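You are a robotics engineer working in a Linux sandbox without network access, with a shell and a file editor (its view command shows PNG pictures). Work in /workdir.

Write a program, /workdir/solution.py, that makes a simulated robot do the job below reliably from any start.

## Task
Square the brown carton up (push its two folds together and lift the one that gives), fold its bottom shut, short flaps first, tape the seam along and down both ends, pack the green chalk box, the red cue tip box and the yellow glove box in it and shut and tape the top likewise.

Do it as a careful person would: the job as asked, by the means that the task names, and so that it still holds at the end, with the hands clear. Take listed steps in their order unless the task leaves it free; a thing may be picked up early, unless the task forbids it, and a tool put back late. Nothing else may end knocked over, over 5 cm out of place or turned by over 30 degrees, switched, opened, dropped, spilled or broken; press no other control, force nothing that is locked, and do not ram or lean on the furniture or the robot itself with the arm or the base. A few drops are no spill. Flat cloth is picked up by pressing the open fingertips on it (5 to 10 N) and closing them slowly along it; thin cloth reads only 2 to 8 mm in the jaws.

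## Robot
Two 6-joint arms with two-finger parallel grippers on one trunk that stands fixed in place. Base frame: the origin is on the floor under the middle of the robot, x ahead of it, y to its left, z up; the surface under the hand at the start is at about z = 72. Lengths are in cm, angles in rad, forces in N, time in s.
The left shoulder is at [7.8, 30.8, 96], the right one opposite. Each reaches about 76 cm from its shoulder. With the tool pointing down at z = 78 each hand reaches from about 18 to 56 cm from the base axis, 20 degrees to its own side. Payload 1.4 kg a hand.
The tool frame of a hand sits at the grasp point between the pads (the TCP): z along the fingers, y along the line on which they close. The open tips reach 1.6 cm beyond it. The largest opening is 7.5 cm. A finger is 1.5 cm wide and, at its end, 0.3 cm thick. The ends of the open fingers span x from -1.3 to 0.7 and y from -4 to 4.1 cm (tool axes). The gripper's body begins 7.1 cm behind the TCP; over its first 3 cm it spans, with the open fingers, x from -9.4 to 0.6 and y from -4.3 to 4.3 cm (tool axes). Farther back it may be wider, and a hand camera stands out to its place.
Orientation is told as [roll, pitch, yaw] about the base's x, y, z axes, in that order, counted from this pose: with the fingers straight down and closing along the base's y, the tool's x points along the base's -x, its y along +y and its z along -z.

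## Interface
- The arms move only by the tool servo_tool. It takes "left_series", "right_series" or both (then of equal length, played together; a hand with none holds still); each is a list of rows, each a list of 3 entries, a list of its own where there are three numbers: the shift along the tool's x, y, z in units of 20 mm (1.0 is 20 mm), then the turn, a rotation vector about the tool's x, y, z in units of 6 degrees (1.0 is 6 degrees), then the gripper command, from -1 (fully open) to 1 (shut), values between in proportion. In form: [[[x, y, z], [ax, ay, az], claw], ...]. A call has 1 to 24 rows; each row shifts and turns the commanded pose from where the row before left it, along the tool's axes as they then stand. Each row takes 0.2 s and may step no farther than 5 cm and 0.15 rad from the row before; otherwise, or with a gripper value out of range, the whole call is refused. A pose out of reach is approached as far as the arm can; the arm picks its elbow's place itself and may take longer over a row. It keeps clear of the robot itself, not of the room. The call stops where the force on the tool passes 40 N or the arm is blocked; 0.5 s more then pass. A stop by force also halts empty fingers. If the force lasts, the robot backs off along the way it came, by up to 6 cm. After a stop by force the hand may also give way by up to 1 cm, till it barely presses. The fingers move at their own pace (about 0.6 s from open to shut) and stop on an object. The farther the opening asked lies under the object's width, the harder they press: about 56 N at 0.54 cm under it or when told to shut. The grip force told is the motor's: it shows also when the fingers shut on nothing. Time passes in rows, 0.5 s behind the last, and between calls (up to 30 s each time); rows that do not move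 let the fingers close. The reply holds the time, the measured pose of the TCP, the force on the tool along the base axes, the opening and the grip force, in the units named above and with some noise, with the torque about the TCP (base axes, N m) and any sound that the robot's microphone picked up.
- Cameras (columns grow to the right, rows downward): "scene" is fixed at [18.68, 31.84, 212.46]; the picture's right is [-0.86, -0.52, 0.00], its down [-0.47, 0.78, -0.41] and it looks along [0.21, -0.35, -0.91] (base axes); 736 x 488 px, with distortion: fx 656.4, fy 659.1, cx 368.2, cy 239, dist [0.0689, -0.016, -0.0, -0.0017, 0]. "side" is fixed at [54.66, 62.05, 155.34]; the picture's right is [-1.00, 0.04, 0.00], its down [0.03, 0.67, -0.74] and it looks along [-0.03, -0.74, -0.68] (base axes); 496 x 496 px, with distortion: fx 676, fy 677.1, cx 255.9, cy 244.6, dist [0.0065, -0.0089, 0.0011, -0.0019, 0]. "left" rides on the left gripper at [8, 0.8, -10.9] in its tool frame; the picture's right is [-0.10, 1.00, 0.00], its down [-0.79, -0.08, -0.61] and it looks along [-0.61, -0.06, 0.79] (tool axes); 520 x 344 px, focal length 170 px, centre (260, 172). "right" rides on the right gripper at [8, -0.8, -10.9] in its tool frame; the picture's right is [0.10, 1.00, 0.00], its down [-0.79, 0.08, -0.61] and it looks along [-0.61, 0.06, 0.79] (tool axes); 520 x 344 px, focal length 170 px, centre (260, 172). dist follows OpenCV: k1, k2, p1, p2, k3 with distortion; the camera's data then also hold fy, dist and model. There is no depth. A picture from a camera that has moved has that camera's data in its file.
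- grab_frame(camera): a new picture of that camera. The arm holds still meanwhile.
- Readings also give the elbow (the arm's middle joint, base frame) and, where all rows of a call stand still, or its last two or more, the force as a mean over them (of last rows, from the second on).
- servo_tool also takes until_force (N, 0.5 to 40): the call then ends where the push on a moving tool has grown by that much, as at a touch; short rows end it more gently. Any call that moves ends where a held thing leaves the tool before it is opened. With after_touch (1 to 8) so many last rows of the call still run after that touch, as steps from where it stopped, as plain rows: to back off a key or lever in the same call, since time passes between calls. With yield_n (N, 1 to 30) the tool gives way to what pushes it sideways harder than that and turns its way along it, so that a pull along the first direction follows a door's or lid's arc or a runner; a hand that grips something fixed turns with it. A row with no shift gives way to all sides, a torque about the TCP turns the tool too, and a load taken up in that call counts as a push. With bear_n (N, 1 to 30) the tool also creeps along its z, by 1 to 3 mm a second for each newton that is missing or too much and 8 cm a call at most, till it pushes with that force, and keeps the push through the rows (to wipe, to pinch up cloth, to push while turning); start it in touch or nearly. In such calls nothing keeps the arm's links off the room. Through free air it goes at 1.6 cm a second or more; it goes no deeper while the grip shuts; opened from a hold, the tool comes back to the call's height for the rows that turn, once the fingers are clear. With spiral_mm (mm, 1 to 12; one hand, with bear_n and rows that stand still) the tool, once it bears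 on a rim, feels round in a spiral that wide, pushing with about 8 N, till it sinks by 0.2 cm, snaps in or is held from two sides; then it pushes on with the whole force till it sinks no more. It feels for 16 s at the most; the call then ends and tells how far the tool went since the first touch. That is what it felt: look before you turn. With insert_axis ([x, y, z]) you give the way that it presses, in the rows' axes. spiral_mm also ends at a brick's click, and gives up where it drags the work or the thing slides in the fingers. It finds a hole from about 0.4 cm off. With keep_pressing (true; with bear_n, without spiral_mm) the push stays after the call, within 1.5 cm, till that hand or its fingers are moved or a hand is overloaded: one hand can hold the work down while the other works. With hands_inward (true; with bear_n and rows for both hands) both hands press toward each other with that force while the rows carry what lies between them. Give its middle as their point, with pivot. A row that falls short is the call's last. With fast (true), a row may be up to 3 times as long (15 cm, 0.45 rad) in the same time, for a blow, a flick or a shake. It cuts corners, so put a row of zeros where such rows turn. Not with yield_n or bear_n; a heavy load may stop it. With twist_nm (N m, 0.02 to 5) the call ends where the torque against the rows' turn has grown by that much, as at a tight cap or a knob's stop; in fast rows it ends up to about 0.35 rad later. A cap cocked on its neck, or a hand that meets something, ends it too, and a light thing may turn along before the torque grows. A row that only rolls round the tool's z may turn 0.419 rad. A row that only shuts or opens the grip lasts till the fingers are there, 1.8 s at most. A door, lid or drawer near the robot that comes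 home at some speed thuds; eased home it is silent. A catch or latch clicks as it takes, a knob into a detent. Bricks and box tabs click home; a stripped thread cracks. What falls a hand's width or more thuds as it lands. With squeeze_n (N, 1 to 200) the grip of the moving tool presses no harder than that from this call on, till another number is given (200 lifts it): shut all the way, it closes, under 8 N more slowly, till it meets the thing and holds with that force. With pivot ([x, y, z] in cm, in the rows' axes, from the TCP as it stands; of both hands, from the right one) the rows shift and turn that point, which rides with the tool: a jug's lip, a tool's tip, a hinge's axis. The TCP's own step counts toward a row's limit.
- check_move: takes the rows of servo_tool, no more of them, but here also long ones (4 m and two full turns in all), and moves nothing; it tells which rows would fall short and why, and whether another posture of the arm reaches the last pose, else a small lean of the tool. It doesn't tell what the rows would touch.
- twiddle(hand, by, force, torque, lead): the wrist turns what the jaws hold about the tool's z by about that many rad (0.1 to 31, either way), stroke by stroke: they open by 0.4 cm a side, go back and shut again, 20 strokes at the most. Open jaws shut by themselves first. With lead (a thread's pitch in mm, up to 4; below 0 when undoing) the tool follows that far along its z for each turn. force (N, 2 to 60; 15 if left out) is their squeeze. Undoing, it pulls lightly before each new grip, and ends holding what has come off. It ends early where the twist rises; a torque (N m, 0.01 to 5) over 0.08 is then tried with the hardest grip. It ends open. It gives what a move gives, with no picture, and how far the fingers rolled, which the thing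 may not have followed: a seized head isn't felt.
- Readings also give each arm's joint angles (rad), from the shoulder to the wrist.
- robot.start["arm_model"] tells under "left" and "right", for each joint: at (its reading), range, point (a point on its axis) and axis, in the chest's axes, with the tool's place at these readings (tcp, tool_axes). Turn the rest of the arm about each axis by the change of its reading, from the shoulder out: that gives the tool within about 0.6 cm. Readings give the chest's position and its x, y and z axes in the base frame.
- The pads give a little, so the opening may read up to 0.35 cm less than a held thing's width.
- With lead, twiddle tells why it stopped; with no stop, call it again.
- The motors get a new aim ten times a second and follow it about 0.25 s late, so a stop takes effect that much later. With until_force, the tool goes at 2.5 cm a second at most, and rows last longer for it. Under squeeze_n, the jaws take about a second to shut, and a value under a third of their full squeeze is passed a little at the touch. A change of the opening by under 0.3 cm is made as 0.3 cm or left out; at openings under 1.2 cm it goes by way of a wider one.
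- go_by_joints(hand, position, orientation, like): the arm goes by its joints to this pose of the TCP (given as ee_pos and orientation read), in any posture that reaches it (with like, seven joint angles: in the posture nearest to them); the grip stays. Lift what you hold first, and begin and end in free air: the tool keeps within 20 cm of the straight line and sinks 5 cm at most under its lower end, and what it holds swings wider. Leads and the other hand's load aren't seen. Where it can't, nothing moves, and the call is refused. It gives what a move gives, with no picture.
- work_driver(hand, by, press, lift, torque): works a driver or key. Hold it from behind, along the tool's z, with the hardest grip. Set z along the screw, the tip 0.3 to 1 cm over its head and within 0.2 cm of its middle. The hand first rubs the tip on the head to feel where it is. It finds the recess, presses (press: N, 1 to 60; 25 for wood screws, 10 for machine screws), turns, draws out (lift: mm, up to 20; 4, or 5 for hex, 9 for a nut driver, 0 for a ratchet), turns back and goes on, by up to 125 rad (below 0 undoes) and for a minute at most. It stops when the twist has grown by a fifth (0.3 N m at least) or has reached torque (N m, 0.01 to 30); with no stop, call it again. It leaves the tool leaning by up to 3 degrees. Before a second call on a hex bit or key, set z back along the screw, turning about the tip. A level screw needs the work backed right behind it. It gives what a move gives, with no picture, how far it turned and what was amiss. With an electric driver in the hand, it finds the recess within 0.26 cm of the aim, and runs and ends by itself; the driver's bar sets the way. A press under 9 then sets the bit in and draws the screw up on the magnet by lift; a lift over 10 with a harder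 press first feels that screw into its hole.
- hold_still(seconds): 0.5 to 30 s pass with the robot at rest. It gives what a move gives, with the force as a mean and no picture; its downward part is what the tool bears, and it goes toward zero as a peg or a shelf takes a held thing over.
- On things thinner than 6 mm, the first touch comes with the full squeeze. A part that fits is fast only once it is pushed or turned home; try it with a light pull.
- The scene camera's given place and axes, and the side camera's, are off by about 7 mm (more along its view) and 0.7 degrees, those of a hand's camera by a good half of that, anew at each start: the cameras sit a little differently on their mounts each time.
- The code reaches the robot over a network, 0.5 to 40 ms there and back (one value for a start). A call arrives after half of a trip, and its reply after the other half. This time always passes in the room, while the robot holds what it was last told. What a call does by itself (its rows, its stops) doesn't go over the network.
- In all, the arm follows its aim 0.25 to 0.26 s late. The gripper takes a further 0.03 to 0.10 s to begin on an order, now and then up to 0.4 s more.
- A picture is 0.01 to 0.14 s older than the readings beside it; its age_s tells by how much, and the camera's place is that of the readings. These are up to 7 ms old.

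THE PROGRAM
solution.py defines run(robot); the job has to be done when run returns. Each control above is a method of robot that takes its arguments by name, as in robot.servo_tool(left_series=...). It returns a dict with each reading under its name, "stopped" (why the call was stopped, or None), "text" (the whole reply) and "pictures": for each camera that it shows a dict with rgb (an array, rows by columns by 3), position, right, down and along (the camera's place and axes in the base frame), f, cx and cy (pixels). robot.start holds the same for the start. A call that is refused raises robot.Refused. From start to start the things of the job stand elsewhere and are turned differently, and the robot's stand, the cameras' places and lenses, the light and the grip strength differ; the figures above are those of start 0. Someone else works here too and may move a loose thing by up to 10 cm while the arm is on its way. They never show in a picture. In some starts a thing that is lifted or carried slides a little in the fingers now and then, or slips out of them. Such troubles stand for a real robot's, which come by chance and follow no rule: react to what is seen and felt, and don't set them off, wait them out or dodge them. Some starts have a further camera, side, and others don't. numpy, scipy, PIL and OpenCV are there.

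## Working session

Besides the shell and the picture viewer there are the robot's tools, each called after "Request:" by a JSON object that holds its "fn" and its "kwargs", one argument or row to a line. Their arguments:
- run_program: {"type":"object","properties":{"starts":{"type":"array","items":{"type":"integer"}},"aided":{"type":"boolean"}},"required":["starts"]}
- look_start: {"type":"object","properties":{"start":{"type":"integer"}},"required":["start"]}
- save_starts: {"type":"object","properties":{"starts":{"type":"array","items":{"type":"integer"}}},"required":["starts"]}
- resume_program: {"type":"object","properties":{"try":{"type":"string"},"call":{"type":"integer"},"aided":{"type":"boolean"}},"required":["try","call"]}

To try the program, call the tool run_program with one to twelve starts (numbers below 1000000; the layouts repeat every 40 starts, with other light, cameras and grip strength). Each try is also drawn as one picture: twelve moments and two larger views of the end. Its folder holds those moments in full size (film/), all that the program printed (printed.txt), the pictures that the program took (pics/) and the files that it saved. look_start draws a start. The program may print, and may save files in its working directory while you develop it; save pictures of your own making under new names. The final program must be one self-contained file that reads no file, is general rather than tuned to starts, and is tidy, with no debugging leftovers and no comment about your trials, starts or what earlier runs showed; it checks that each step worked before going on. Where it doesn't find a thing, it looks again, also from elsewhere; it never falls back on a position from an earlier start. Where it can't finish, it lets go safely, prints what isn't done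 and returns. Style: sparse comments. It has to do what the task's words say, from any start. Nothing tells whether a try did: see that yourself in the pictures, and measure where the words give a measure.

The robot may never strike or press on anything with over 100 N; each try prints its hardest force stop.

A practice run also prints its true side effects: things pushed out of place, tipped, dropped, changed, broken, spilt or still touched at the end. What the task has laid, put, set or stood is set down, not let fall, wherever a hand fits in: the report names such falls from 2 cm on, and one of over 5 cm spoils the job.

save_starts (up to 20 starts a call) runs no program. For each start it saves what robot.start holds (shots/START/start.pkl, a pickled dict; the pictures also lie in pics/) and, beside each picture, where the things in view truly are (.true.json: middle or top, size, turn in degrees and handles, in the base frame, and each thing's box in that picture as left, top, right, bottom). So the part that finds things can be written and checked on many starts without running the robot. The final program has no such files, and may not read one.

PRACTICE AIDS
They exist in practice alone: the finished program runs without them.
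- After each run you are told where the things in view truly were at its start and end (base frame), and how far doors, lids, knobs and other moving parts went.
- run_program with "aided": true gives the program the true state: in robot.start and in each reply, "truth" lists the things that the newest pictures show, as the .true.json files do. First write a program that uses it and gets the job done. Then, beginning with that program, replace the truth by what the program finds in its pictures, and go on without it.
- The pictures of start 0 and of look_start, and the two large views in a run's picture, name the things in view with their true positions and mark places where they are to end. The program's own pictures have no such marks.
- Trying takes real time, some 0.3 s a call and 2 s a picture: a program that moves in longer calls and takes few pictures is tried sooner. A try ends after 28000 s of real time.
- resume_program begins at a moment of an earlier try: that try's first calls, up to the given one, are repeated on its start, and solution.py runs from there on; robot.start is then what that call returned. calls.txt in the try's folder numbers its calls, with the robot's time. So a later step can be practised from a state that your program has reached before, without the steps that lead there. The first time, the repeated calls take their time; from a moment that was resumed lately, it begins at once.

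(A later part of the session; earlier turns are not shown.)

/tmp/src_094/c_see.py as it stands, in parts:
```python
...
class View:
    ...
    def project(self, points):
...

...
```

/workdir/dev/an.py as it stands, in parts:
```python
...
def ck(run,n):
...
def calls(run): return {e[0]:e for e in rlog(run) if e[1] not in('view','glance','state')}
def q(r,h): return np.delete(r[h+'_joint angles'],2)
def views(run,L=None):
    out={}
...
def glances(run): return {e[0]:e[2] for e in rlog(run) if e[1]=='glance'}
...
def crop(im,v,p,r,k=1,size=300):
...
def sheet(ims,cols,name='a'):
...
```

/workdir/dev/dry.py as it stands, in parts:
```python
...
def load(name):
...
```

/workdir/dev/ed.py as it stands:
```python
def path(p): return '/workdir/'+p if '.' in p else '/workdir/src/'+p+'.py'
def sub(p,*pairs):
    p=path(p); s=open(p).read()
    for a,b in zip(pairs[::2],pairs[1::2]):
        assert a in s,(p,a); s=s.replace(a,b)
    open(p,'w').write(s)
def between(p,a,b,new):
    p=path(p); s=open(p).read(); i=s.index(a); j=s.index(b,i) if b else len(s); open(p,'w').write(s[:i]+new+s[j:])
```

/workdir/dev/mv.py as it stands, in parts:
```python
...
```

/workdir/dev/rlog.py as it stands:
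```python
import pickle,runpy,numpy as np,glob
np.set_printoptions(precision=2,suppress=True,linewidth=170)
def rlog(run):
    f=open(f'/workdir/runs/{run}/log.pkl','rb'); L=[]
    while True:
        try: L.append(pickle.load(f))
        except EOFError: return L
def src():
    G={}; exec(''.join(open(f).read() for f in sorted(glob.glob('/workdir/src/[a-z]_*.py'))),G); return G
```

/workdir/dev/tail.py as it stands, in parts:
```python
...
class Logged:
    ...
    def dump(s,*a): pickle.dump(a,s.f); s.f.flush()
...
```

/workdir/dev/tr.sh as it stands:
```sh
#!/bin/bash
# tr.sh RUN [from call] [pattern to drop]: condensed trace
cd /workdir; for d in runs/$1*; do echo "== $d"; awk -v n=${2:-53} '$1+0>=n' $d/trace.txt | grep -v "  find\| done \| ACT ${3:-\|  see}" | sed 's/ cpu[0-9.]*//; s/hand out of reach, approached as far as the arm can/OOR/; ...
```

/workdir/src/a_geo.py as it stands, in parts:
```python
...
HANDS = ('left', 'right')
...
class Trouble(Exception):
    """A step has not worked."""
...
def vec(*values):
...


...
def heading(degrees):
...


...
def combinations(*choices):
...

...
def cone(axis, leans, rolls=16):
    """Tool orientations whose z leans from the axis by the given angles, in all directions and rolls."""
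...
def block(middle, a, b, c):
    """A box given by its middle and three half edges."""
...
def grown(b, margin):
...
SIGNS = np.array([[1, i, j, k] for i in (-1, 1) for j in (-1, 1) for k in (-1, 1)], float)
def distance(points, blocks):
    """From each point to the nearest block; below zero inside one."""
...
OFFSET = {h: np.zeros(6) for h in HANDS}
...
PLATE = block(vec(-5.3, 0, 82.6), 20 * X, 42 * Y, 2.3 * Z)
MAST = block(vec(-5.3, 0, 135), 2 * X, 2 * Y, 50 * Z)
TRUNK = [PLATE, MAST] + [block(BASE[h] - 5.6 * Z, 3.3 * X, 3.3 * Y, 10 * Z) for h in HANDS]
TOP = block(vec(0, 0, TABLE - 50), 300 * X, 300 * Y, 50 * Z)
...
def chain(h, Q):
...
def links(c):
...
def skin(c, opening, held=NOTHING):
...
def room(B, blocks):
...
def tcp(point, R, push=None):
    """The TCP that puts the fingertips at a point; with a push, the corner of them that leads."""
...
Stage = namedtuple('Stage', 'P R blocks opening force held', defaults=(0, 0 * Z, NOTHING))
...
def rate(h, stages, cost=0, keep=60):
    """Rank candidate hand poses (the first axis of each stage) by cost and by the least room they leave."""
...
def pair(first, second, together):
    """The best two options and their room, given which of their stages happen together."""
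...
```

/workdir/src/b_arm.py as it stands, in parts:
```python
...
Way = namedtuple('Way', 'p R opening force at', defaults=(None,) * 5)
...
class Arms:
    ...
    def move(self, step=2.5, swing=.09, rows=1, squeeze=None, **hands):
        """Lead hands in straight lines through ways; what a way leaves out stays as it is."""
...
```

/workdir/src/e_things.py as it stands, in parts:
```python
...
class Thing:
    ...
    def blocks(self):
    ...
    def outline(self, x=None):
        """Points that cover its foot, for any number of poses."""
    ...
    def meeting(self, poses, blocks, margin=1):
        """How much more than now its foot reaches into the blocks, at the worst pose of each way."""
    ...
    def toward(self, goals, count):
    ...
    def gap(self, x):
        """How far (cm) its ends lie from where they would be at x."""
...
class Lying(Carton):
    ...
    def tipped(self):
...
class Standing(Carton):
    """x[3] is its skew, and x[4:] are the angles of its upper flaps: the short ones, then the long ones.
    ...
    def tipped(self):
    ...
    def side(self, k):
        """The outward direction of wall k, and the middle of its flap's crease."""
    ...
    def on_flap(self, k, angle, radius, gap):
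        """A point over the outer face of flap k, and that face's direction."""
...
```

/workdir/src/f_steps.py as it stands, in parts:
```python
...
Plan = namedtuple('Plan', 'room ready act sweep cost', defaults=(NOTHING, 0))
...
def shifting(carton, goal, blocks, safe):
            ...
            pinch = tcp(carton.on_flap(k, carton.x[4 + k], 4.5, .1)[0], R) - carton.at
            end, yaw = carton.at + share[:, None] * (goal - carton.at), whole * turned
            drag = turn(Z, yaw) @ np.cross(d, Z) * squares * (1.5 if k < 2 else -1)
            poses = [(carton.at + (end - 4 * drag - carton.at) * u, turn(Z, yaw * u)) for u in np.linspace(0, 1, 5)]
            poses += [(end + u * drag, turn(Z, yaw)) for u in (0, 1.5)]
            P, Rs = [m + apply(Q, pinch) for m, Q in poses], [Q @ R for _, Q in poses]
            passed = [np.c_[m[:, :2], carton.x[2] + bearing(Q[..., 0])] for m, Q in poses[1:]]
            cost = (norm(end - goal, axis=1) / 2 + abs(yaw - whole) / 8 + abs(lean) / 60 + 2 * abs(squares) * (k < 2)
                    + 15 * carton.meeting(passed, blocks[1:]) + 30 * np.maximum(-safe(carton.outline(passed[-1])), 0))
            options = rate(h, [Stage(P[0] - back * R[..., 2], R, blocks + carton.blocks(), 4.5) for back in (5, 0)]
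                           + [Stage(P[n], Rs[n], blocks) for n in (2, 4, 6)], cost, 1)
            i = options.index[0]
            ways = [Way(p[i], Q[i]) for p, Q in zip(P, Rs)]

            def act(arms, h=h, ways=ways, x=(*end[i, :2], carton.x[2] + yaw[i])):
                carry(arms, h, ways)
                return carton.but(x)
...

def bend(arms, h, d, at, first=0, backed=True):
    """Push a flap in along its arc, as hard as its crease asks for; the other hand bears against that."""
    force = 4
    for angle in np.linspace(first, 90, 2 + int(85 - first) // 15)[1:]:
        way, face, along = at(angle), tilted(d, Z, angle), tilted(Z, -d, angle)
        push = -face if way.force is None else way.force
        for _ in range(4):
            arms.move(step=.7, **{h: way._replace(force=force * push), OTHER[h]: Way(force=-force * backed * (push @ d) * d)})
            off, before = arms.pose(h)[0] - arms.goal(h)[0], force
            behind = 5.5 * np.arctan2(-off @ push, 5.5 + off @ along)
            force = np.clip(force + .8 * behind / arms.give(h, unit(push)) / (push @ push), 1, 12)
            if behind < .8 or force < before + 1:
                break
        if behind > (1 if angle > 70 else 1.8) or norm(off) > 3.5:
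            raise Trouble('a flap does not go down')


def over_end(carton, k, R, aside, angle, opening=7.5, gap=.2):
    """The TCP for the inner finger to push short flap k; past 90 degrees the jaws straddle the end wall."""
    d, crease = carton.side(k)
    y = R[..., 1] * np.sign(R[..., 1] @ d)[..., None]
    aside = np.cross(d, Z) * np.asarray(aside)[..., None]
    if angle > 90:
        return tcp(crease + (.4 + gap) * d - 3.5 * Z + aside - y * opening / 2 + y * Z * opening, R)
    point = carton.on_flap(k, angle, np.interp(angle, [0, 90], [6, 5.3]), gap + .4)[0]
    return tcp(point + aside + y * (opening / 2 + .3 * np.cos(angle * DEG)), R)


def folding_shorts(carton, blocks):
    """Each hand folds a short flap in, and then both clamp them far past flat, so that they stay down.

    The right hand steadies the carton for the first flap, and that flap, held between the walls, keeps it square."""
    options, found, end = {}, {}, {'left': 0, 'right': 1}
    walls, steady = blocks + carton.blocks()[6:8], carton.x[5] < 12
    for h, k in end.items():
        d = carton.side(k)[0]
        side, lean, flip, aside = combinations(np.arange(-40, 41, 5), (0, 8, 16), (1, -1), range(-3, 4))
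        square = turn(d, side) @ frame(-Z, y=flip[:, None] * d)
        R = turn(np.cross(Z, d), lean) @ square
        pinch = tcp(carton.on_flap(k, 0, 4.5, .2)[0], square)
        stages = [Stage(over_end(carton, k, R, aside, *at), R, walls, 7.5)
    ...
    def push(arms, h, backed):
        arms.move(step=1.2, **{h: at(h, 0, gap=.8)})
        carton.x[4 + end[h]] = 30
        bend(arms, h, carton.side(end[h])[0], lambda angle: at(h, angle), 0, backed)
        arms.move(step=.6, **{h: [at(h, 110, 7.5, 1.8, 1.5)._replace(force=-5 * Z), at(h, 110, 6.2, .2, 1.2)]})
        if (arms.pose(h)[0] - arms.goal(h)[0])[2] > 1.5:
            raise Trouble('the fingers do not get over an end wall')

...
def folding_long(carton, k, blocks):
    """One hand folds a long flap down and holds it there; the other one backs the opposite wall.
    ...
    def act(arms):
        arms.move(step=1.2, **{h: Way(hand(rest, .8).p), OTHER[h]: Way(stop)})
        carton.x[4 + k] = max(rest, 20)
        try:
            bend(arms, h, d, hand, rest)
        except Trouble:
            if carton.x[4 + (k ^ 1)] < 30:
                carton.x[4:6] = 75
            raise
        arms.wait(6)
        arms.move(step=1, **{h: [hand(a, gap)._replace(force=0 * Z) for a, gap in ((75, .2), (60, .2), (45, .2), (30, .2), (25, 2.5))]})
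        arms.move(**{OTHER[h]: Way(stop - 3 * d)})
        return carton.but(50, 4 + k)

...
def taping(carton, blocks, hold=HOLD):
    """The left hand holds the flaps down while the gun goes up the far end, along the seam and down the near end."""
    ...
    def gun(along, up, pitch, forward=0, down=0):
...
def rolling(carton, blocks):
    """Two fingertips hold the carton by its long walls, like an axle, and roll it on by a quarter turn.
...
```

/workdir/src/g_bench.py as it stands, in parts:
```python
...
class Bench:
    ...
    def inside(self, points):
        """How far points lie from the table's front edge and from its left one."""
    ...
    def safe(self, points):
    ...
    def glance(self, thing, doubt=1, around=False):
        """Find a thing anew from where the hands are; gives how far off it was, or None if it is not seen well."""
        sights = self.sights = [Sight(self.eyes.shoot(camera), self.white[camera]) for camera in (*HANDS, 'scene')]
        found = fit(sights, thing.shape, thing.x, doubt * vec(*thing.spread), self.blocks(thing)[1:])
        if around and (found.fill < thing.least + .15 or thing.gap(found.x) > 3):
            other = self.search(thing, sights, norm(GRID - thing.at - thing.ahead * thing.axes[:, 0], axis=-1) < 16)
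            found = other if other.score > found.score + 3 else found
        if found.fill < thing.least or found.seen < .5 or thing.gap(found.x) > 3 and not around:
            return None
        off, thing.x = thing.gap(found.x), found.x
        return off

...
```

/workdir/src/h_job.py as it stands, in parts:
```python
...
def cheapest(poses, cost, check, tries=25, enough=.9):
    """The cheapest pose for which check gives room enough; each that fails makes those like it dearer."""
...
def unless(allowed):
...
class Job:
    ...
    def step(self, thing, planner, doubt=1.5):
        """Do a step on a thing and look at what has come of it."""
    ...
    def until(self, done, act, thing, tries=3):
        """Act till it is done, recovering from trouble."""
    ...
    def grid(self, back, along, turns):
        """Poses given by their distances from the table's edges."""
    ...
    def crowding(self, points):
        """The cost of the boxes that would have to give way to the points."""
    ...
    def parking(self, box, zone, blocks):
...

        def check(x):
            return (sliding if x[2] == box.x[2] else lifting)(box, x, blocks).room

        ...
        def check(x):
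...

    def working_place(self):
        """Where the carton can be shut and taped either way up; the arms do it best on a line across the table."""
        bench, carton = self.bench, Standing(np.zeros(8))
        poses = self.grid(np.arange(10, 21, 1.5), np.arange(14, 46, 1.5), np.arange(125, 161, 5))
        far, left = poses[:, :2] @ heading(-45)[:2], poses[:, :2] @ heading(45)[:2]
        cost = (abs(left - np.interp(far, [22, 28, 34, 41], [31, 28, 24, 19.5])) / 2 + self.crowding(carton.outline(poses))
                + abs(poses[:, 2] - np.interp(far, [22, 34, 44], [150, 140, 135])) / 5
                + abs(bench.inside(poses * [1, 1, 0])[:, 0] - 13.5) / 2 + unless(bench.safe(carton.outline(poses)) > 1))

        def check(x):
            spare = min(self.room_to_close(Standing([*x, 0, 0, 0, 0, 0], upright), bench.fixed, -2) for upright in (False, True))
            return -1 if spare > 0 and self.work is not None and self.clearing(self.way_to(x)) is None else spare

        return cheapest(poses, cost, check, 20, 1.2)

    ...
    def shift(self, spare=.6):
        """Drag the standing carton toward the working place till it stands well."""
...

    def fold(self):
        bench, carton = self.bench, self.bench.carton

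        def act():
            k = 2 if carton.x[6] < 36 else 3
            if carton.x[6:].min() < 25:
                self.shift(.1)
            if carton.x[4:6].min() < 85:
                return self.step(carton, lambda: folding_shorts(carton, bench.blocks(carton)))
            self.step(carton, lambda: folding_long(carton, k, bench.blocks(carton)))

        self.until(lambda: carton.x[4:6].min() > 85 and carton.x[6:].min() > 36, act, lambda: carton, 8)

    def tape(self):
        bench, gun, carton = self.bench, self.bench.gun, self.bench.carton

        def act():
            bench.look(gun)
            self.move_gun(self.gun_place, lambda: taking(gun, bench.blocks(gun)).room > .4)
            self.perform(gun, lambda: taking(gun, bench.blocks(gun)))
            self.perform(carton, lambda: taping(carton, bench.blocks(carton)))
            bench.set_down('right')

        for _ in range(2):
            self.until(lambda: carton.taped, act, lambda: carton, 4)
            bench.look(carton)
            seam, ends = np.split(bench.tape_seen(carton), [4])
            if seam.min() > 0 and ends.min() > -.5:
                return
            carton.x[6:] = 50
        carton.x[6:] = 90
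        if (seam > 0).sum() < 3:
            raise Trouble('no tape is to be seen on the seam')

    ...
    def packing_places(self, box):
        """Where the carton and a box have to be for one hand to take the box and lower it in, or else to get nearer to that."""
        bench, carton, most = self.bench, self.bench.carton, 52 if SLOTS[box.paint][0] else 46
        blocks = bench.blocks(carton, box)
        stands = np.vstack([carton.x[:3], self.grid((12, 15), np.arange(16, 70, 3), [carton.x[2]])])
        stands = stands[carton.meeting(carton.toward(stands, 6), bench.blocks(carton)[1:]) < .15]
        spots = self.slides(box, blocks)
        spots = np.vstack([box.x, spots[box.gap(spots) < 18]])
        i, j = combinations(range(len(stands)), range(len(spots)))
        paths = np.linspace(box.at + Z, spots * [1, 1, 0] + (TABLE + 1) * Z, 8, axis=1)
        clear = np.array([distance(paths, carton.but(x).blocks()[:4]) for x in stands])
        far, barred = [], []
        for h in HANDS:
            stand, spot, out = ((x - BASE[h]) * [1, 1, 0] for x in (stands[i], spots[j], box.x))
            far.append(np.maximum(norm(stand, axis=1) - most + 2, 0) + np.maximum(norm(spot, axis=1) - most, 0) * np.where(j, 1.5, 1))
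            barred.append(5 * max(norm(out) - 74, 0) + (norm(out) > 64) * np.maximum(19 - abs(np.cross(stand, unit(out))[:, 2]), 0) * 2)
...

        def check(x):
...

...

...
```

```bash
cd /workdir; cp /tmp/f_steps.bak src/f_steps.py; cat > /tmp/map.py <<'E'
from an import *
import sys,time
Ts=eval(sys.argv[1]); out={}
for T in Ts:
    for yaw in (130,135,140,145,150,155):
        for E in range(18,37,2):
            x=[(T+E)/2**.5,(E-T)/2**.5,yaw]; B=[TOP]
            r=[taping(Standing([*x,0,92,92,50,50],up),B).room for up in (False,True)]
            if min(r)>-1.5:
                for up in (False,True):
                    c=Standing([*x,0,0,0,0,0],up); r.append(folding_shorts(c,B).room)
                if min(r)>-1.5: c=Standing([*x,0,0,0,0,0],False); r.append(rolling(c,B).room); r.append(rolling(c.tipped(),B).room)
            out[T,yaw,E]=r
pickle.dump(out,open('/tmp/map%d.pkl'%Ts[0],'wb'))
E
time (dev/py /tmp/map.py 24,30,36,42 & dev/py /tmp/map.py 27,33,39,45; wait); cat > /tmp/b.py <<'E'
import pickle
o=pickle.load(open('/tmp/map24.pkl','rb')); o.update(pickle.load(open('/tmp/map27.pkl','rb')))
print('E    ',' '.join('%5d'%E for E in range(18,37,2)))
for T in range(24,46,3):
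    for yaw in (130,135,140,145,150,155):
        print(T,yaw,' '.join('%4.1f%s'%(max(min(r),-3),'tTfFrR'[r.index(min(r))]) for E in range(18,37,2) for r in [o[T,yaw,E]]))
E
python3 /tmp/b.py
```

```text
E        18    20    22    24    26    28    30    32    34    36
24 130 -2.0t -0.5t -1.1T -2.4T -3.0T -3.0T -3.0T -3.0T -3.0t -3.0T
24 135 -3.0t -2.6t -1.0t -0.1t -1.5T -2.5T -3.0T -3.0T -3.0T -3.0T
24 140 -3.0t -3.0t -2.4t -1.2t -0.0t -0.5T -1.7T -2.2T -2.8T -3.0t
24 145 -3.0t -3.0t -2.9t -1.8t -0.7T  0.1t  0.5t -0.6T -1.4T -2.0T
24 150 -3.0t -3.0t -3.0t -2.0t -0.9t -0.3T -0.2T  0.7t -0.2f -2.2f
24 155 -3.0T -3.0t -3.0t -2.3t -0.8t -0.2t  0.3t -0.2f -2.2f -2.9f
27 130 -1.2t -0.0t  0.0T -1.1T -2.2t -2.9T -3.0T -3.0T -3.0T -3.0t
27 135 -2.2t -1.0t -0.0t  0.4t -0.3T -1.1T -2.1T -3.0T -3.0T -3.0T
27 140 -2.8t -1.7t -0.6t  0.1t  0.5t  0.6T -0.0T -1.1T -1.9T -2.8t
27 145 -3.0t -2.3t -0.9t -0.2t  0.1T  0.1T  0.8t  1.0t -0.3t -2.2f
27 150 -3.0t -2.8t -1.3t -0.4T -0.4T  0.3T  0.3t  0.4f -2.2f -3.0f
27 155 -2.4t -2.3t -1.5t -0.6t -0.0t  0.3T  0.3f -2.2f -3.0f -3.0F
30 130  0.1t  0.4t  0.4T -0.7T -1.5T -2.5T -3.0T -3.0T -3.0t -3.0t
30 135 -0.4t  0.1t  0.5t  0.7T  0.7T -0.3T -1.5T -2.3t -3.0t -3.0t
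30 140 -0.9t -0.2t  0.2t  0.4T  0.5T  1.3t  1.1T -0.2T -1.2T -1.9T
30 145 -1.6t -0.5t -0.0t  0.4t  0.5t  0.4t  1.2f  0.8f -0.2f -3.0f
30 150 -1.5t -0.8t -0.4T  0.2t  0.3T  0.7T  0.7f -0.2f -3.0f -2.9f
30 155 -1.8t -1.1T -0.5t  0.1t  0.3T  0.6f -0.2f -3.0f -2.9f -2.9f
33 130  0.6T  0.7T  0.9T  0.3T -0.7T -1.4T -3.0t -3.0t -3.0t -3.0t
33 135  0.3t  0.5T  0.6T  1.3T  1.4T  0.2T -0.8T -1.9t -2.6t -3.0t
33 140 -0.1t  0.4t  0.3T  0.4T  1.7t  2.0t  0.7t  0.2t -0.4t -2.0t
33 145 -0.4t  0.1t  0.6t  0.5t  1.2f  1.2f  0.9f -0.2f -3.0f -2.9f
33 150 -0.8t -0.1t  0.3T  0.3T  1.2f  0.7f -0.2f -3.0f -2.9f -3.0F
33 155 -1.1t -0.3t  0.3T  0.8T  0.5f -0.2f -3.0f -2.9f -2.9f -3.0f
36 130  1.1t  1.3T  1.4t  0.6T -0.6R -2.0t -2.9T -3.0t -3.0t -3.0T
36 135  0.6t  0.7T  1.7t  1.8t  0.8t -0.3t -1.3t -2.4t -3.0t -2.5t
36 140  0.4t  0.5t  1.6t  2.0t  1.2f  1.2f  0.7t -0.2f -3.0f -2.9f
36 145  0.3t  0.4T  1.4t  1.2f  1.2f  0.6f -0.2f -3.0f -2.9f -3.0F
36 150  0.1t  0.3T  1.2f  1.2f  0.4f -0.2f -3.0f -2.9f -2.9f -3.0f
36 155 -0.1t  0.4T  1.2f  0.2f -2.2f -2.9f -2.9f -2.9F -2.9F -2.7t
39 130 -0.6R -3.0R -3.0R -3.0R -1.8T -2.4T -3.0T -3.0T -3.0t -3.0t
39 135  1.5R  0.9R  0.2R -0.6R -3.0R -3.0R -3.0R -1.6T -2.1T -2.8T
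39 140  0.4T  2.0t  1.2f  1.2f  0.7R -0.6R -3.0R -3.0f -2.9f -3.0F
39 145  1.3t  1.2f  1.2f  1.2f  0.1f -2.2f -3.0f -2.9f -3.0F -3.0f
39 150  1.1t  1.2f  1.2f -0.2f -3.0f -2.9f -2.9f -2.9F -3.0f -2.5t
39 155  1.1t  1.0f -0.2f -3.0f -2.3f -3.0F -2.9F -1.5t -3.0t -3.0t
42 130 -3.0R -3.0R -3.0R -3.0R -3.0R -1.8t -3.0t -3.0t -3.0T -3.0t
42 135 -3.0R -3.0R -3.0R -3.0R -3.0R -3.0R -2.2f -2.1t -2.1T -2.5T
42 140  0.1R -0.6R -2.7R -3.0R -3.0R -2.2f -3.0f -2.9f -3.0F -3.0f
42 145  1.2f  1.1R  0.7f -0.2f -3.0f -2.9f -3.0F -3.0f -3.0f -2.4t
42 150  1.2f  0.3f -0.2f -3.0f -1.4f -3.0F -2.9F -1.6t -3.0t -3.0t
42 155 -0.2f -3.0f -0.5f -2.2F -3.0F -1.5f -2.4t -3.0t -3.0t -3.0t
45 130 -3.0R -3.0R -1.8t -3.0t -3.0t -3.0t -3.0T -3.0T -3.0t -3.0t
45 135 -3.0R -3.0R -3.0R -3.0R -2.1t -2.1t -2.1t -2.1T -2.1T -3.0t
45 140 -3.0R -3.0R -3.0R -2.2f -3.0f -2.9f -3.0F -3.0f -3.0f -2.5t
45 145 -2.7R -3.0R -3.0f -3.0f -2.2F -3.0F -2.9F -1.7t -3.0t -3.0t
45 150 -0.2f -0.5f -0.6R -3.0F -3.0F -1.5f -2.6t -3.0t -3.0t -3.0t
45 155 -3.0f -3.0f -1.5f -1.5f -2.4t -3.0t -3.0t -3.0t -3.0t -3.0t
real	6m21.346s
user	10m21.280s
sys	1m32.269s
```

```bash
cd /workdir; dev/py dev/mv.py 103_start90 426 446 left | cut -c1-150; dev/tr.sh 103_start90 412 '\|XX' | head -14 | cut -c1-170; dev/py dev/mv.py 103_start81 383 388 right | cut -c1-150; cat src/e_things.py | sed -n 1,75p
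```

```text
429 l r10 aim 49.0 3.1 79.6 off -0.0 0.1 -0.0 z -0.25 -0.43 -0.87 x 0.43 0.75 -0.50 F 0.0 0.0 0.0 read -12 5 -0 o7.5
430 l r5 aim 49.0 3.1 74.6 off -0.0 0.0 -0.3 z -0.25 -0.43 -0.87 x 0.43 0.75 -0.50 F 0.0 0.0 0.0 read 1 1 3 o7.5
431 l r7 aim 49.0 3.1 74.6 off -0.1 0.1 -0.7 z -0.25 -0.43 -0.87 x 0.43 0.75 -0.50 F 0.0 0.0 0.0 read -5 4 3 o5.4
432 l r5 aim 49.0 3.1 80.6 off 0.2 0.0 -0.1 z -0.25 -0.43 -0.87 x 0.43 0.75 -0.50 F 0.0 0.0 0.0 read 1 0 -4 o5.4
434 l r8 aim 32.0 -12.8 94.5 off -0.1 -0.1 -0.3 z 0.52 -0.04 -0.85 x -0.77 0.40 -0.49 F 0.0 0.0 0.0 read 1 -1 1 o5.4
435 l r16 aim 32.9 -10.5 79.9 off -0.0 0.0 -0.1 z 0.52 -0.04 -0.85 x -0.77 0.40 -0.49 F 0.0 0.0 0.0 read -2 -1 1 o5.4
436 l r6 aim 33.2 -9.9 76.3 off 1.1 -1.7 2.9 z 0.52 -0.04 -0.85 x -0.77 0.40 -0.49 F 0.0 0.0 0.0 read -1 -1 9 o5.4
438 l r5 aim 34.3 -11.4 78.9 off 0.2 -0.5 0.7 z 0.55 -0.10 -0.83 x -0.75 0.38 -0.54 F 0.0 0.0 0.0 read -2 2 -4 o5.4
439 l r5 aim 31.5 -11.0 85.0 off -0.0 0.3 -0.6 z 0.55 -0.10 -0.83 x -0.75 0.38 -0.54 F 0.0 0.0 0.0 read 2 -1 -4 o5.4
442 l r18 aim 49.0 3.1 81.6 off 0.1 0.1 0.1 z -0.25 -0.43 -0.87 x 0.43 0.75 -0.50 F 0.0 0.0 0.0 read -11 3 -1 o5.4
443 l r4 aim 49.0 3.1 76.1 off 0.0 0.1 -0.2 z -0.25 -0.43 -0.87 x 0.43 0.75 -0.50 F 0.0 0.0 0.0 read -0 -0 1 o5.4
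444 l r5 aim 49.0 3.1 74.3 off 0.3 -0.0 0.2 z -0.25 -0.43 -0.87 x 0.43 0.75 -0.50 F 0.0 0.0 0.0 read -2 -0 2 o5.4
445 l r2 aim 49.0 3.1 74.3 off 0.3 -0.0 -0.1 z -0.25 -0.43 -0.87 x 0.43 0.75 -0.50 F 0.0 0.0 0.0 read 2 -1 3 o5.4
446 l r4 aim 49.0 3.1 74.3 off 0.2 0.0 -0.4 z -0.25 -0.43 -0.87 x 0.43 0.75 -0.50 F 0.0 0.0 0.0 read 1 -1 2 o7.5
== runs/103_start90
 417 801 see green box off0.7 [47.4 0.6 59.7] err [0.3 0.2 -0.3] z1.4 tilt0 f0.84/1.6
 417 801 plan picking right room0.6
 422 807 see green box off2.3 [48.9 2.3 59.6] err [1.8 1.9 -0.4] z1.4 tilt0 f0.78/0.9
 422 807 plan picking right room0.7
 426 808 see green box off1.9 [47.8 0.9 60.4] err [0.7 0.5 0.4] z1.4 tilt0 f0.77/0.9
 426 808 plan picking left room0.2
 436 841 TROUBLE the green box has not gone in
 452 868 see green box off1.2 [47.9 -0.1 61.9] err [0.2 -0.0 0.9] z1.4 tilt0 f0.80/1.5
 452 868 plan picking right room0.7
 457 877 see green box off0.2 [47.8 -0.0 61.1] err [0.1 0.1 0.1] z1.4 tilt0 f0.52/1.3
 466 901 STEP 7 packing the red box
 471 907 see red box off0.1 [55.1 16.1 42.5] err [0.2 0.2 0.5] z1.5 tilt0 f0.84/2.7
 471 907 plan picking left room1.7
386 r r7 aim 77.0 -15.7 81.1 off 0.0 0.0 0.0 z 0.52 0.67 -0.53 x 0.64 -0.71 -0.29 F 0.0 0.0 0.0 read -6 -1 0 o0.0
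388 r r4 aim 76.4 -15.8 79.8 off 0.2 0.0 -0.3 z 0.50 0.67 -0.55 x 0.63 -0.71 -0.30 F 0.0 0.0 0.0 read -7 -1 0 o0.0


# ---------------------------------------------------------------- the things on the table

class Thing:
    """Something whose numbers x begin with its place and turn on the table."""
    turns, ahead, floor = (0, -22, 22), 0, 0

    def __init__(self, x):
        self.x = vec(*x)

    @property
    def at(self):
        return vec(self.x[0], self.x[1], TABLE)

    @property
    def axes(self):
        return spin(2, self.x[2] * DEG)

    def but(self, values, first=0):
        """A copy with some of the numbers changed."""
        other = copy.copy(self)
        other.x = np.r_[self.x[:first], values, self.x[first + np.size(values):]]
        return other

    def blocks(self):
        return [b @ self.axes.T + [self.at, 0 * Z, 0 * Z, 0 * Z] for b in self.parts()]

    def outline(self, x=None):
        """Points that cover its foot, for any number of poses."""
        x = self.x if x is None else x
        return place(x[..., :1] * X + x[..., 1:2] * Y + (TABLE + 1) * Z, spin(2, x[..., 2] * DEG), self.rim())

    def rim(self):
        corners = np.vstack([SIGNS @ b for b in self.parts()])
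        low, high = corners.min(0), corners.max(0)
        xs, ys = (np.linspace(a, b, int((b - a) / 2.5) + 2) for a, b in zip(low[:2], high[:2]))
        return np.vstack([np.transpose(combinations(*grid, [0])) for grid in (
            (xs, ys[[0, -1]]), (xs[[0, -1]], ys[1:-1]), (xs[2:-1:2], ys[2:-1:2]))])

    def meeting(self, poses, blocks, margin=1):
        """How much more than now its foot reaches into the blocks, at the worst pose of each way."""
        worst = np.max([intrusion(self.outline(x), blocks, margin) for x in poses], 0)
        return np.maximum(worst - intrusion(self.outline(), blocks, margin), 0)

    def toward(self, goals, count):
        return [self.x[:3] + u * (goals[..., :3] - self.x[:3]) for u in np.arange(1, count + 1) / count]

    def carried(self, start, p, R):
        """Its pose on the table under a hand that took it at the start."""
        Q = R @ start.R.T
        return vec(*(p + Q @ (self.at - start.p))[:2], bearing(Q @ self.axes[:, 0]))

    def gap(self, x):
        """How far (cm) its ends lie from where they would be at x."""
        return norm(self.outline() - self.outline(x), axis=-1).max(-1)


class Box(Thing):
    spread, turns, across, least, pressure = (1, 1, 12), (0, 45, 90, 135), 5, .25, 7

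    def __init__(self, paint):
        super().__init__([0, 0, 0])
        self.name, self.paint, self.size = paint + ' box', paint, BOXES[paint]
        self.height = self.size[2]

    def parts(self):
        return [block((self.floor + self.height / 2) * Z, *np.diag(self.size / 2))]

    def shape(self, x):
        return {self.paint: posed(x, faces((self.floor + self.height / 2) * Z, self.size))}


def drum(middle, radius, height):
    """The top and the side of an upright cylinder as four-cornered pieces."""
```

```bash
cd /workdir; cat > /tmp/a.py <<'E'
from an import *
d=ck('103_start81',385); j=d['job']; b=j.bench; C=calls('103_start81'); r=C[386][3]; print(r['stopped'],r['right_force'],len(C[386][2]['right_series']))
c=chain('right',q(r,'right')+OFFSET['right']); print(c.P,c.elbow,c.bend,c.cuff)
for i,B in enumerate(b.blocks()): 
    s,l=room(skin(c,0),[B]),room(links(c),[B])
    if min(s,l)<6: print(i,B[0],norm(B[1:],axis=1),s,l)
print(len(b.fixed)); G=glances('103_start81'); T=G[max(k for k in G if k<=386)]['T']
for k,o in T.items():
    if 'carton' not in k: print(k,o.get('centre'),o.get('size'),o.get('yaw'))
V=views('103_start81'); ks=[k for k in V if 380<=k<=400]; print([(k,V[k].camera) for k in ks])
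sheet([crop(V[k].rgb[...,::-1],V[k],vec(74,-14,78),28,1,400) for k in ks][:6],3)
E
dev/py /tmp/a.py | cut -c1-250
```

```text
stopped in row 7 (right hand): the arm was blocked (hand on something outside); the commanded pose is now the measured one [-6.5, -0.9, 0.1] 7
[ 76.96 -15.74  81.11] [ 35.12 -26.93  98.1 ] [ 60.14 -24.36  96.17] [ 65.58 -23.8   91.18]
10 [ 51.63 -17.61  85.75] [7.99 4.35 0.8 ] 9.782027626037598 5.658088111877442
12 [ 38.62 -18.85  86.15] [11.45  4.35  0.8 ] 15.616091918945312 5.222184562683106
20 [ 75.64 -16.02  73.7 ] [6.6 3.4 2.3] 3.911260795593262 14.589540100097656
5
green chalk box [45.8, -10.4, 74.1] [10.5, 5.4, 2.8] -27.0
red cue tip box [42.8, -15.9, 74.2] [9.0, 5.0, 3.0] 151.0
yellow glove box [75.7, -15.9, 73.7] [12.0, 5.6, 3.4] 136.0
red tape gun [26.7, -42.2, 74.9] [30.7, 12.5, 5.8] -89.0
cracked collar [11.0, -68.9, 72.9] [3.2, 3.0, 1.8] -135.0
white collar [3.9, -61.9, 72.9] [3.2, 3.0, 1.8] -135.0
silver trim ring [-2.5, -54.1, 72.5] [3.2, 3.0, 1.0] -135.0
[(383, 'left'), (384, 'right'), (385, 'scene'), (395, 'left'), (396, 'right'), (397, 'scene'), (399, 'left'), (400, 'right')]
```

View /workdir/v/a.jpg

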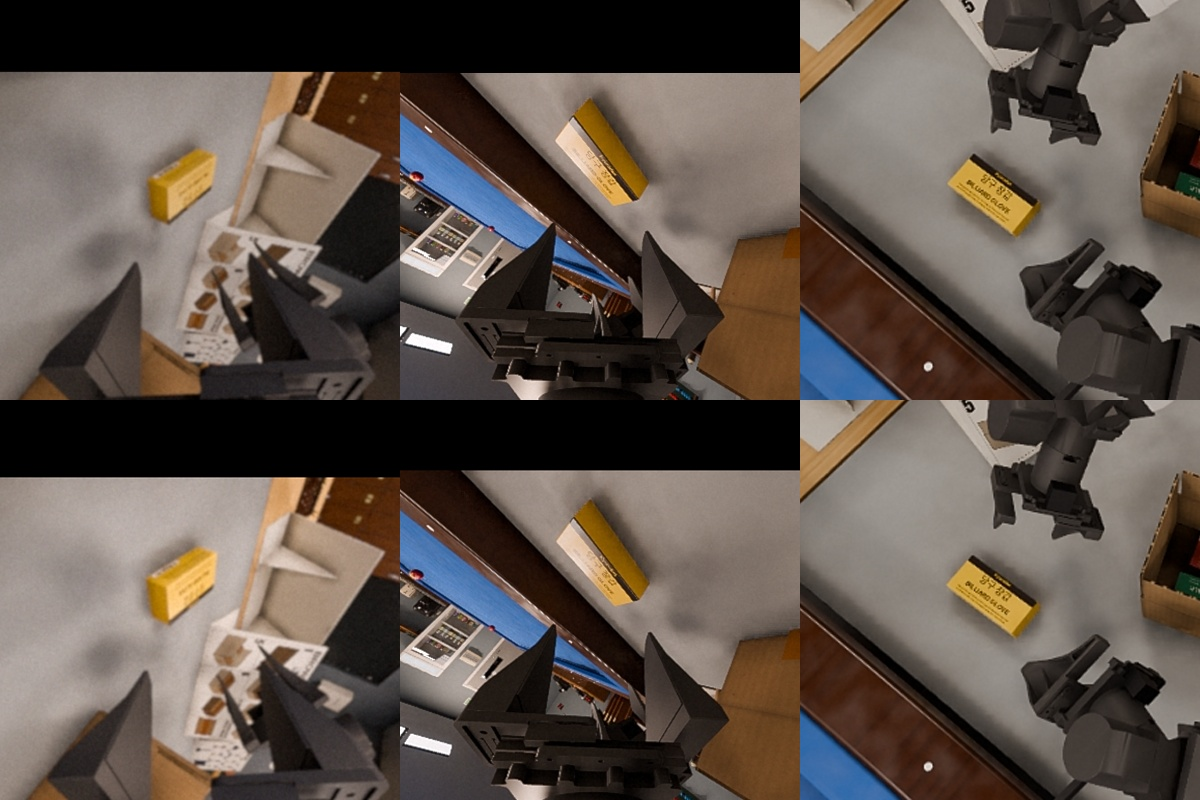

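```bash
cd /workdir; cat > /tmp/a.py <<'E'
from an import *
d=ck('103_start81',385); j=d['job']; b=j.bench
for B in b.fixed[1:]: print(B[0],norm(B[1:],axis=1),b.inside(B[0]))
V=views('103_start81'); ims=[]
def dr(v,k=2):
    im=cv2.resize(v.rgb[...,::-1],None,fx=k,fy=k)
    for B in b.fixed[2:-1]:
        P=v.project(SIGNS@B)*k
        for i in range(8):
            for m in (1,2,4):
                if i&m: cv2.line(im,tuple(int(a) for a in P[i]),tuple(int(a) for a in P[i^m]),(0,255,0),1)
    return im
sc=[v for v in V.values() if v.camera=='scene']
ims=[crop(dr(v),v,vec(70,-28,78),32,2,500) for v in (V[385],V[395]) ]+[crop(dr(V[k]),V[k],vec(70,-28,78),32,2,500) for k in [k for k in V if V[k].camera=='scene' and k>100][:1]]
sheet(ims,3)
E
dev/py /tmp/a.py | cut -c1-250; sed -n '/^def leaflet/,/^$/p' src/d_fit.py src/c_see.py src/e_things.py
```

```text
[101.22  21.63  72.  ] [90. 30.  9.] [ 30.  -30.5]
[ 61.46 -54.69  83.88] [22.  14.1  4. ] [56.02 51.53]
[ 64.81 -60.17  85.25] [22.    5.   13.25] [62.27 53.02]
[  5.31 -88.    72.  ] [40. 30.  7.] [ 40.   114.82]
def leaflet(points):
    """The blocks of the tent-shaped leaflet, from the spots on its face."""
    points = points[(points[:, 2] > TABLE + 5) & (points[:, 2] < TABLE + 27) & (norm(points[:, :2], axis=1) < 110)]
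    best = 0, None, None
    for angle in np.arange(-90, 0, .5):
        foot = points @ heading(angle) - .364 * (points[:, 2] - TABLE)
        counts, edges = np.histogram(foot, 400, (0, 100))
        counts = np.convolve(counts, np.ones(5), 'same')
        best = max(best, (counts.max(), angle, abs(foot - edges[counts.argmax()]) < .9), key=lambda b: b[0])
    if best[0] < 100:
        return []
    away, along, face = heading(best[1]), heading(best[1] + 90), points[best[2]]
    middle = (np.median(face @ away - .364 * (face[:, 2] - TABLE)) * away + TABLE * Z
              + np.percentile(face @ along, [1.5, 98.5]).mean() * along)
    slope = 13.25 * Z + 4.82 * away
    back = 4 * unit(np.cross(slope, along)) * np.sign(np.cross(slope, along) @ away)
    return [block(middle + slope + back, 22 * along, slope, back), block(middle + 15 * away + 13.25 * Z, 22 * along, 5 * away, 13.25 * Z)]
```

View /workdir/v/a.jpg

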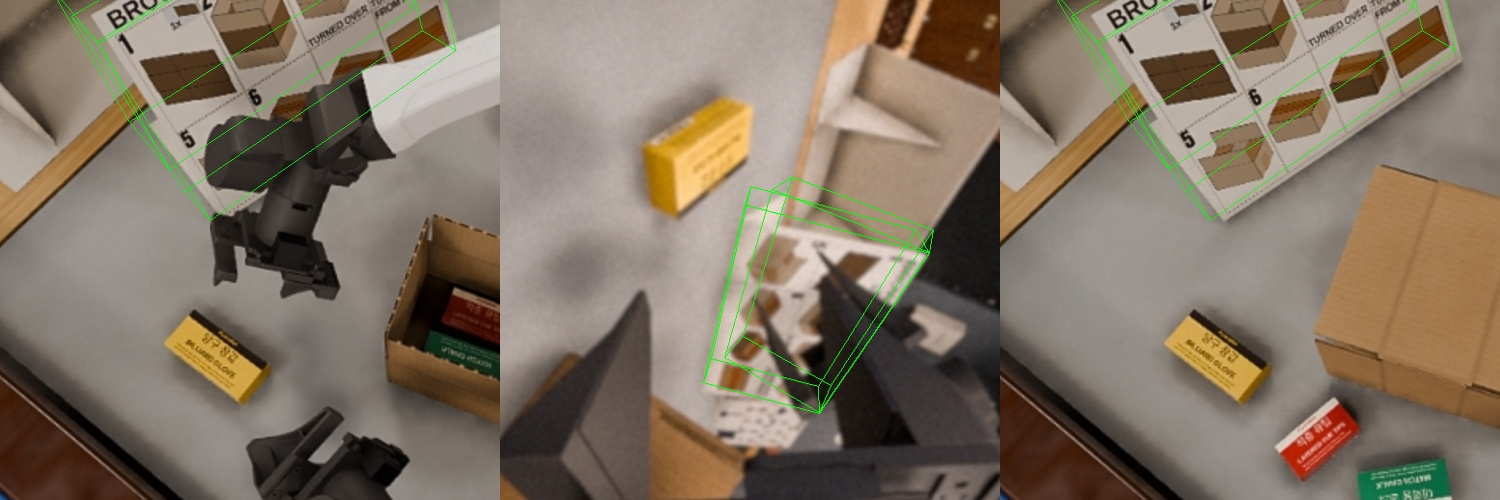

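```bash
cd /workdir; sed -n '/^class Gun/,$p' src/e_things.py
```

```text
class Gun(Thing):
    """It lies on its side; its axes start under the roll's middle, with x toward the nose."""
    name, paint, spread, height, across, least = 'tape gun', 'roll', (1, 1, 5), 4, 10, .25
    turns = 0, -12, 12, -24, 24

    @staticmethod
    def middle(x):
        return x[..., :2] + (spin(2, x[..., 2] * DEG) @ vec(-3.7, -.9, 0))[..., :2]

    def near(self, x, far, turned):
        return norm(self.middle(self.x) - self.middle(x)) < far and abs(self.x[2] - x[2]) < turned

    def parts(self):
        return [block(2.8 * Z, 5.4 * heading(a), 3.1 * heading(a + 90), 2.8 * Z) for a in (0, 60, 120)] + [
            block(vec(7.4, -4.9, 2.9), 4.2 * X, 2.2 * Y, 2.9 * Z),
            block(vec(7, -1.4, 2.9), 5.6 * heading(-50), heading(40), 2.9 * Z), block(vec(-12.2, -2.6, 2.2), 6.9 * X, Y, 2.2 * Z)]

    def rim(self):
        return np.vstack([5.4 * heading(np.arange(0, 360, 30)), np.linspace([-6, -2.6, 0], [-19.1, -2.6, 0], 5),
                          vec([0, 0, 0], [4.3, -6.5, 0], [7.8, -7, 0], [11.6, -7, 0], [11.6, -4.5, 0], [8.9, -2.3, 0], [6.5, .6, 0])])

    def shape(self, x):
        return {paint: posed(x, pieces) for paint, pieces in GUN_PAINTS.items()}


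class Carton(Thing):
    """Made of sheets, each given by its middle and two half edges."""
    name, paint, least, upright, taped = 'carton', 'brown', .55, False, False

    def parts(self):
        return [block(m, a, b, .2 * unit(np.cross(a, b))) for m, a, b in zip(*(s[0] for s in self.sheets(self.x[None])))]

    def shape(self, x):
        m, a, b = self.sheets(x)
        return {'brown': posed(x, np.stack([m - a - b, m + a - b, m + a + b, m - a + b], -2))}


class Lying(Carton):
    """On its front wall, whose middle is its place; x[3] is how far its end walls have risen."""
    spread, height, across, ahead = (1, 1, 3, 2), .8, 22, 7.5

    def tipped(self):
        return Standing([*self.x[:3], 0, 0, 0, 0, 0])

    def sheets(self, x):
        rise = tilted(X, Z, x[:, 3])
        end = (11 + .3 * rise[:, 2:]) * X
        ring = np.stack([.8 * Z - end, -end, end, end + 15 * rise + .8 * Z, 15 * rise + .8 * Z - end, .8 * Z - end], 1)
        return (ring[:, 1:] + ring[:, :-1]) / 2, np.diff(ring, axis=1) / 2, np.broadcast_to(12.55 * Y, (len(x), 5, 3))


class Standing(Carton):
    """x[3] is its skew, and x[4:] are the angles of its upper flaps: the short ones, then the long ones.

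    Only a long flap that is half shut shows well in its outline; the others are known from what the hands have done."""
    height, across = 8, 16

    @property
    def spread(self):
        return np.r_[1, 1, 4, 3, .01, .01, np.where((self.x[6:] > 8) & (self.x[6:] < 89), 10, .01)]

    @property
    def taped(self):
        return self.x[6:].min() > 89

    def __init__(self, x, upright=False):
        super().__init__(x)
        self.upright, self.top = upright, 10.7 if upright else 18.1

    def sheets(self, x):
        long, short = np.broadcast_to(11.3 * X, (len(x), 3)), 7.7 * heading(x[:, 3] - 90)
        out, along = np.stack([long, -long, short, -short], 1), np.stack([short, -short, -long, long], 1)
        flap, wall = 3.75 * tilted(Z, unit(np.cross(along, Z)), x[:, 4:]), 0 * out + self.top / 2 * Z
        hinge = out * [.98, .97, 1] + (self.top - vec(.7, .7, .3, .3))[:, None] * Z
        found = [(out + wall, along, wall), (hinge + flap, .96 * along, flap)]
        if self.upright:
            found.append((0 * out[:, :1] + .6 * Z, long[:, None], short[:, None]))
        return [np.concatenate(column, 1) for column in zip(*found)]

    def rim(self):
        return Thing.rim(self.but([0, 90, 90, 90, 90], 3))

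    def tipped(self):
        return Toppled([*(self.at + 8.7 * self.axes[:, 0])[:2], self.x[2]])

    def side(self, k):
        """The outward direction of wall k, and the middle of its flap's crease."""
        d = heading(self.x[2] + (0, 180, -90, 90)[k])
        return d, self.at + (11.1 * d + (self.top - .8) * Z if k < 2 else 7.4 * d + (self.top - .4) * Z)

    def on_flap(self, k, angle, radius, gap):
        """A point over the outer face of flap k, and that face's direction."""
        d, crease = self.side(k)
        face = tilted(d, Z, angle)
        return crease + radius * tilted(Z, -d, angle) + gap * face, face


class Toppled(Carton):
    """On an end wall, open toward its x."""
    spread, height, across = (1, 1, 4), 11, 16

    def tipped(self):
        return Standing([*(self.at - 8.4 * self.axes[:, 0])[:2], self.x[2], 0, 0, 0, 0, 0], True)

    def sheets(self, x):
        m, a, b = (s[..., ::-1] for s in self.tipped().sheets(np.zeros((len(x), 8))))
        return m + [-9.1, 0, 11.4], a, b
```

```bash
cd /workdir; cat > /tmp/e.py <<'E'
from ed import *
sub('f_steps','''def bend(arms, h, d, at, first=0, backed=True):
    """Push a flap in along its arc, as hard as its crease asks for; the other hand bears against that."""
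    force = 4
''','''def bend(arms, h, carton, k, at, first=0, backed=True):
    """Push a flap in along its arc, as hard as its crease asks for; the other hand bears against that."""
    d, force = carton.side(k)[0], 4
''','''            raise Trouble('a flap does not go down')

''','''            raise Trouble('a flap does not go down')
        carton.x[4 + k] = max(carton.x[4 + k], angle - 45)


def spreading(carton, blocks):
    """The fingertips bend both long flaps outward a little, since one that leans in bars the short flaps' way."""
    R, options, found = cone(-Z, (0, 15, 30, 45)), {}, {}
    i, along = combinations(range(len(R)), (-6, 0, 6))
    R, walls = R[i], blocks + carton.blocks()
    for h, k in zip(HANDS, (2, 3)):
        d = carton.side(k)[0]
        P = tcp(carton.on_flap(k, 0, 5.3, -.3)[0] + along[:, None] * carton.side(0)[0], R, d)
        stages = [Stage(P - 1.8 * d + up * Z, R, walls) for up in (5, 0)] + [Stage(P + 2 * d, R, blocks)]
        options[h], found[h] = rate(h, stages, R[:, 2, 2] + 1 + abs(along) / 20), (P, d)
    *picks, spare = pair(options['left'], options['right'], [(0, 0), (1, 1)])

    def at(out, up=0, force=0):
        return {h: Way(P[i] + out * d + up * Z, R[i], 0, force * d) for (h, (P, d)), i in zip(found.items(), picks)}

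    def act(arms):
        for station in (-1.8,), (0,), (2, 0, 3), (2, 0, 3), (-1.8,), (-1.8, 5):
            arms.move(step=.8, rows=5, **at(*station))

    return Plan(spare, at(-1.8, 5), act)

''','''        carton.x[4 + end[h]] = 30
        bend(arms, h, carton.side(end[h])[0], lambda angle: at(h, angle), 0, backed)
''','''        bend(arms, h, carton, end[h], partial(at, h), 0, backed)
''','bend(arms, h, d, hand, rest)','bend(arms, h, carton, k, hand, rest)',
'''                    + 15 * carton.meeting(passed, blocks[1:]) + 30''','''                    + 15 * carton.meeting(passed, blocks[1:] + [UNDER_PLATE]) + 30''')
sub('a_geo','''MAST = block(''','''UNDER_PLATE = grown(PLATE - np.outer((1, 0, 0, 0), 8 * Z), 1)
MAST = block(''')
sub('g_bench','''        if found.fill < thing.least or found.seen < .5 or thing.gap(found.x) > 3 and not around:
            return None
''','''        trusted = np.inf if around else 3 if found.seen > 1.2 else 1.2
        if found.fill < thing.least or found.seen < .5 or thing.gap(found.x) > trusted:
            return None
''')
between('h_job','    def working_place(self):','        def check(x):\n            spare = min(self.room_to_close','''    def working_place(self):
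        """Where the carton can be shut and taped either way up; the arms do it best on a line across the table."""
        bench, carton = self.bench, Standing(np.zeros(8))
        poses = self.grid(np.arange(10, 29, 1.5), np.arange(14, 46, 1.5), np.arange(130, 156, 2.5))
        far, left, feet = poses[:, :2] @ heading(-45)[:2], poses[:, :2] @ heading(45)[:2], carton.outline(poses)
        cost = (abs(left - np.interp(far, [24, 30, 36, 42], [31, 29, 24.5, 18.5])) / 1.5 + abs(far - 34.5) / 2
                + abs(poses[:, 2] - np.interp(far, [24, 33, 38, 42], [147, 140, 140, 145])) / 3 + self.crowding(feet)
                + 2 * np.maximum(4 - distance(feet, bench.gun.blocks()).min(1), 0) + unless(bench.safe(feet) > 1))

''')
sub('h_job','return cheapest(poses, cost, check, 20, 1.2)','return cheapest(poses, cost, check, 20, 1)',
'''        stands = stands[carton.meeting(carton.toward(stands, 6), bench.blocks(carton)[1:]) < .15]''',
'''        stands = stands[carton.meeting(carton.toward(stands, 6), bench.blocks(carton)[1:] + [UNDER_PLATE]) < .15]''')
between('h_job','    def fold(self):','    def tape(self):','''    def fold(self):
        bench, carton, tried = self.bench, self.bench.carton, []
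        if carton.upright:
            self.work = self.working_place()

        def act():
            k = 2 if carton.x[6] < 36 else 3
            if carton.x[6:].min() < 25:
                self.shift(.3)
            if carton.x[4:6].min() > 85:
                return self.step(carton, lambda: folding_long(carton, k, bench.blocks(carton)))
            tried.append(True)
            if len(tried) % 2 == 0 and carton.x[6:].max() < 8:
                self.step(carton, lambda: spreading(carton, bench.blocks(carton)))
            self.step(carton, lambda: folding_shorts(carton, bench.blocks(carton)))

        self.until(lambda: carton.x[4:6].min() > 85 and carton.x[6:].min() > 36, act, lambda: carton, 9)

''')
E
dev/py /tmp/e.py; grep -n "def crowding" -A4 src/h_job.py; grep -n "def between" -A6 dev/ed.py
```

```text
140:    def crowding(self, points):
141-        """The cost of the boxes that would have to give way to the points."""
142-        deep = np.array([np.maximum(1.2 - distance(points, box.blocks()).min(-1), 0) for box in self.loose_boxes()])
143-        return (12 * (deep > .4) + 3 * deep).sum(0)
144-
7:def between(p,a,b,new):
8-    p=path(p); s=open(p).read(); i=s.index(a); j=s.index(b,i) if b else len(s); open(p,'w').write(s[:i]+new+s[j:])
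```

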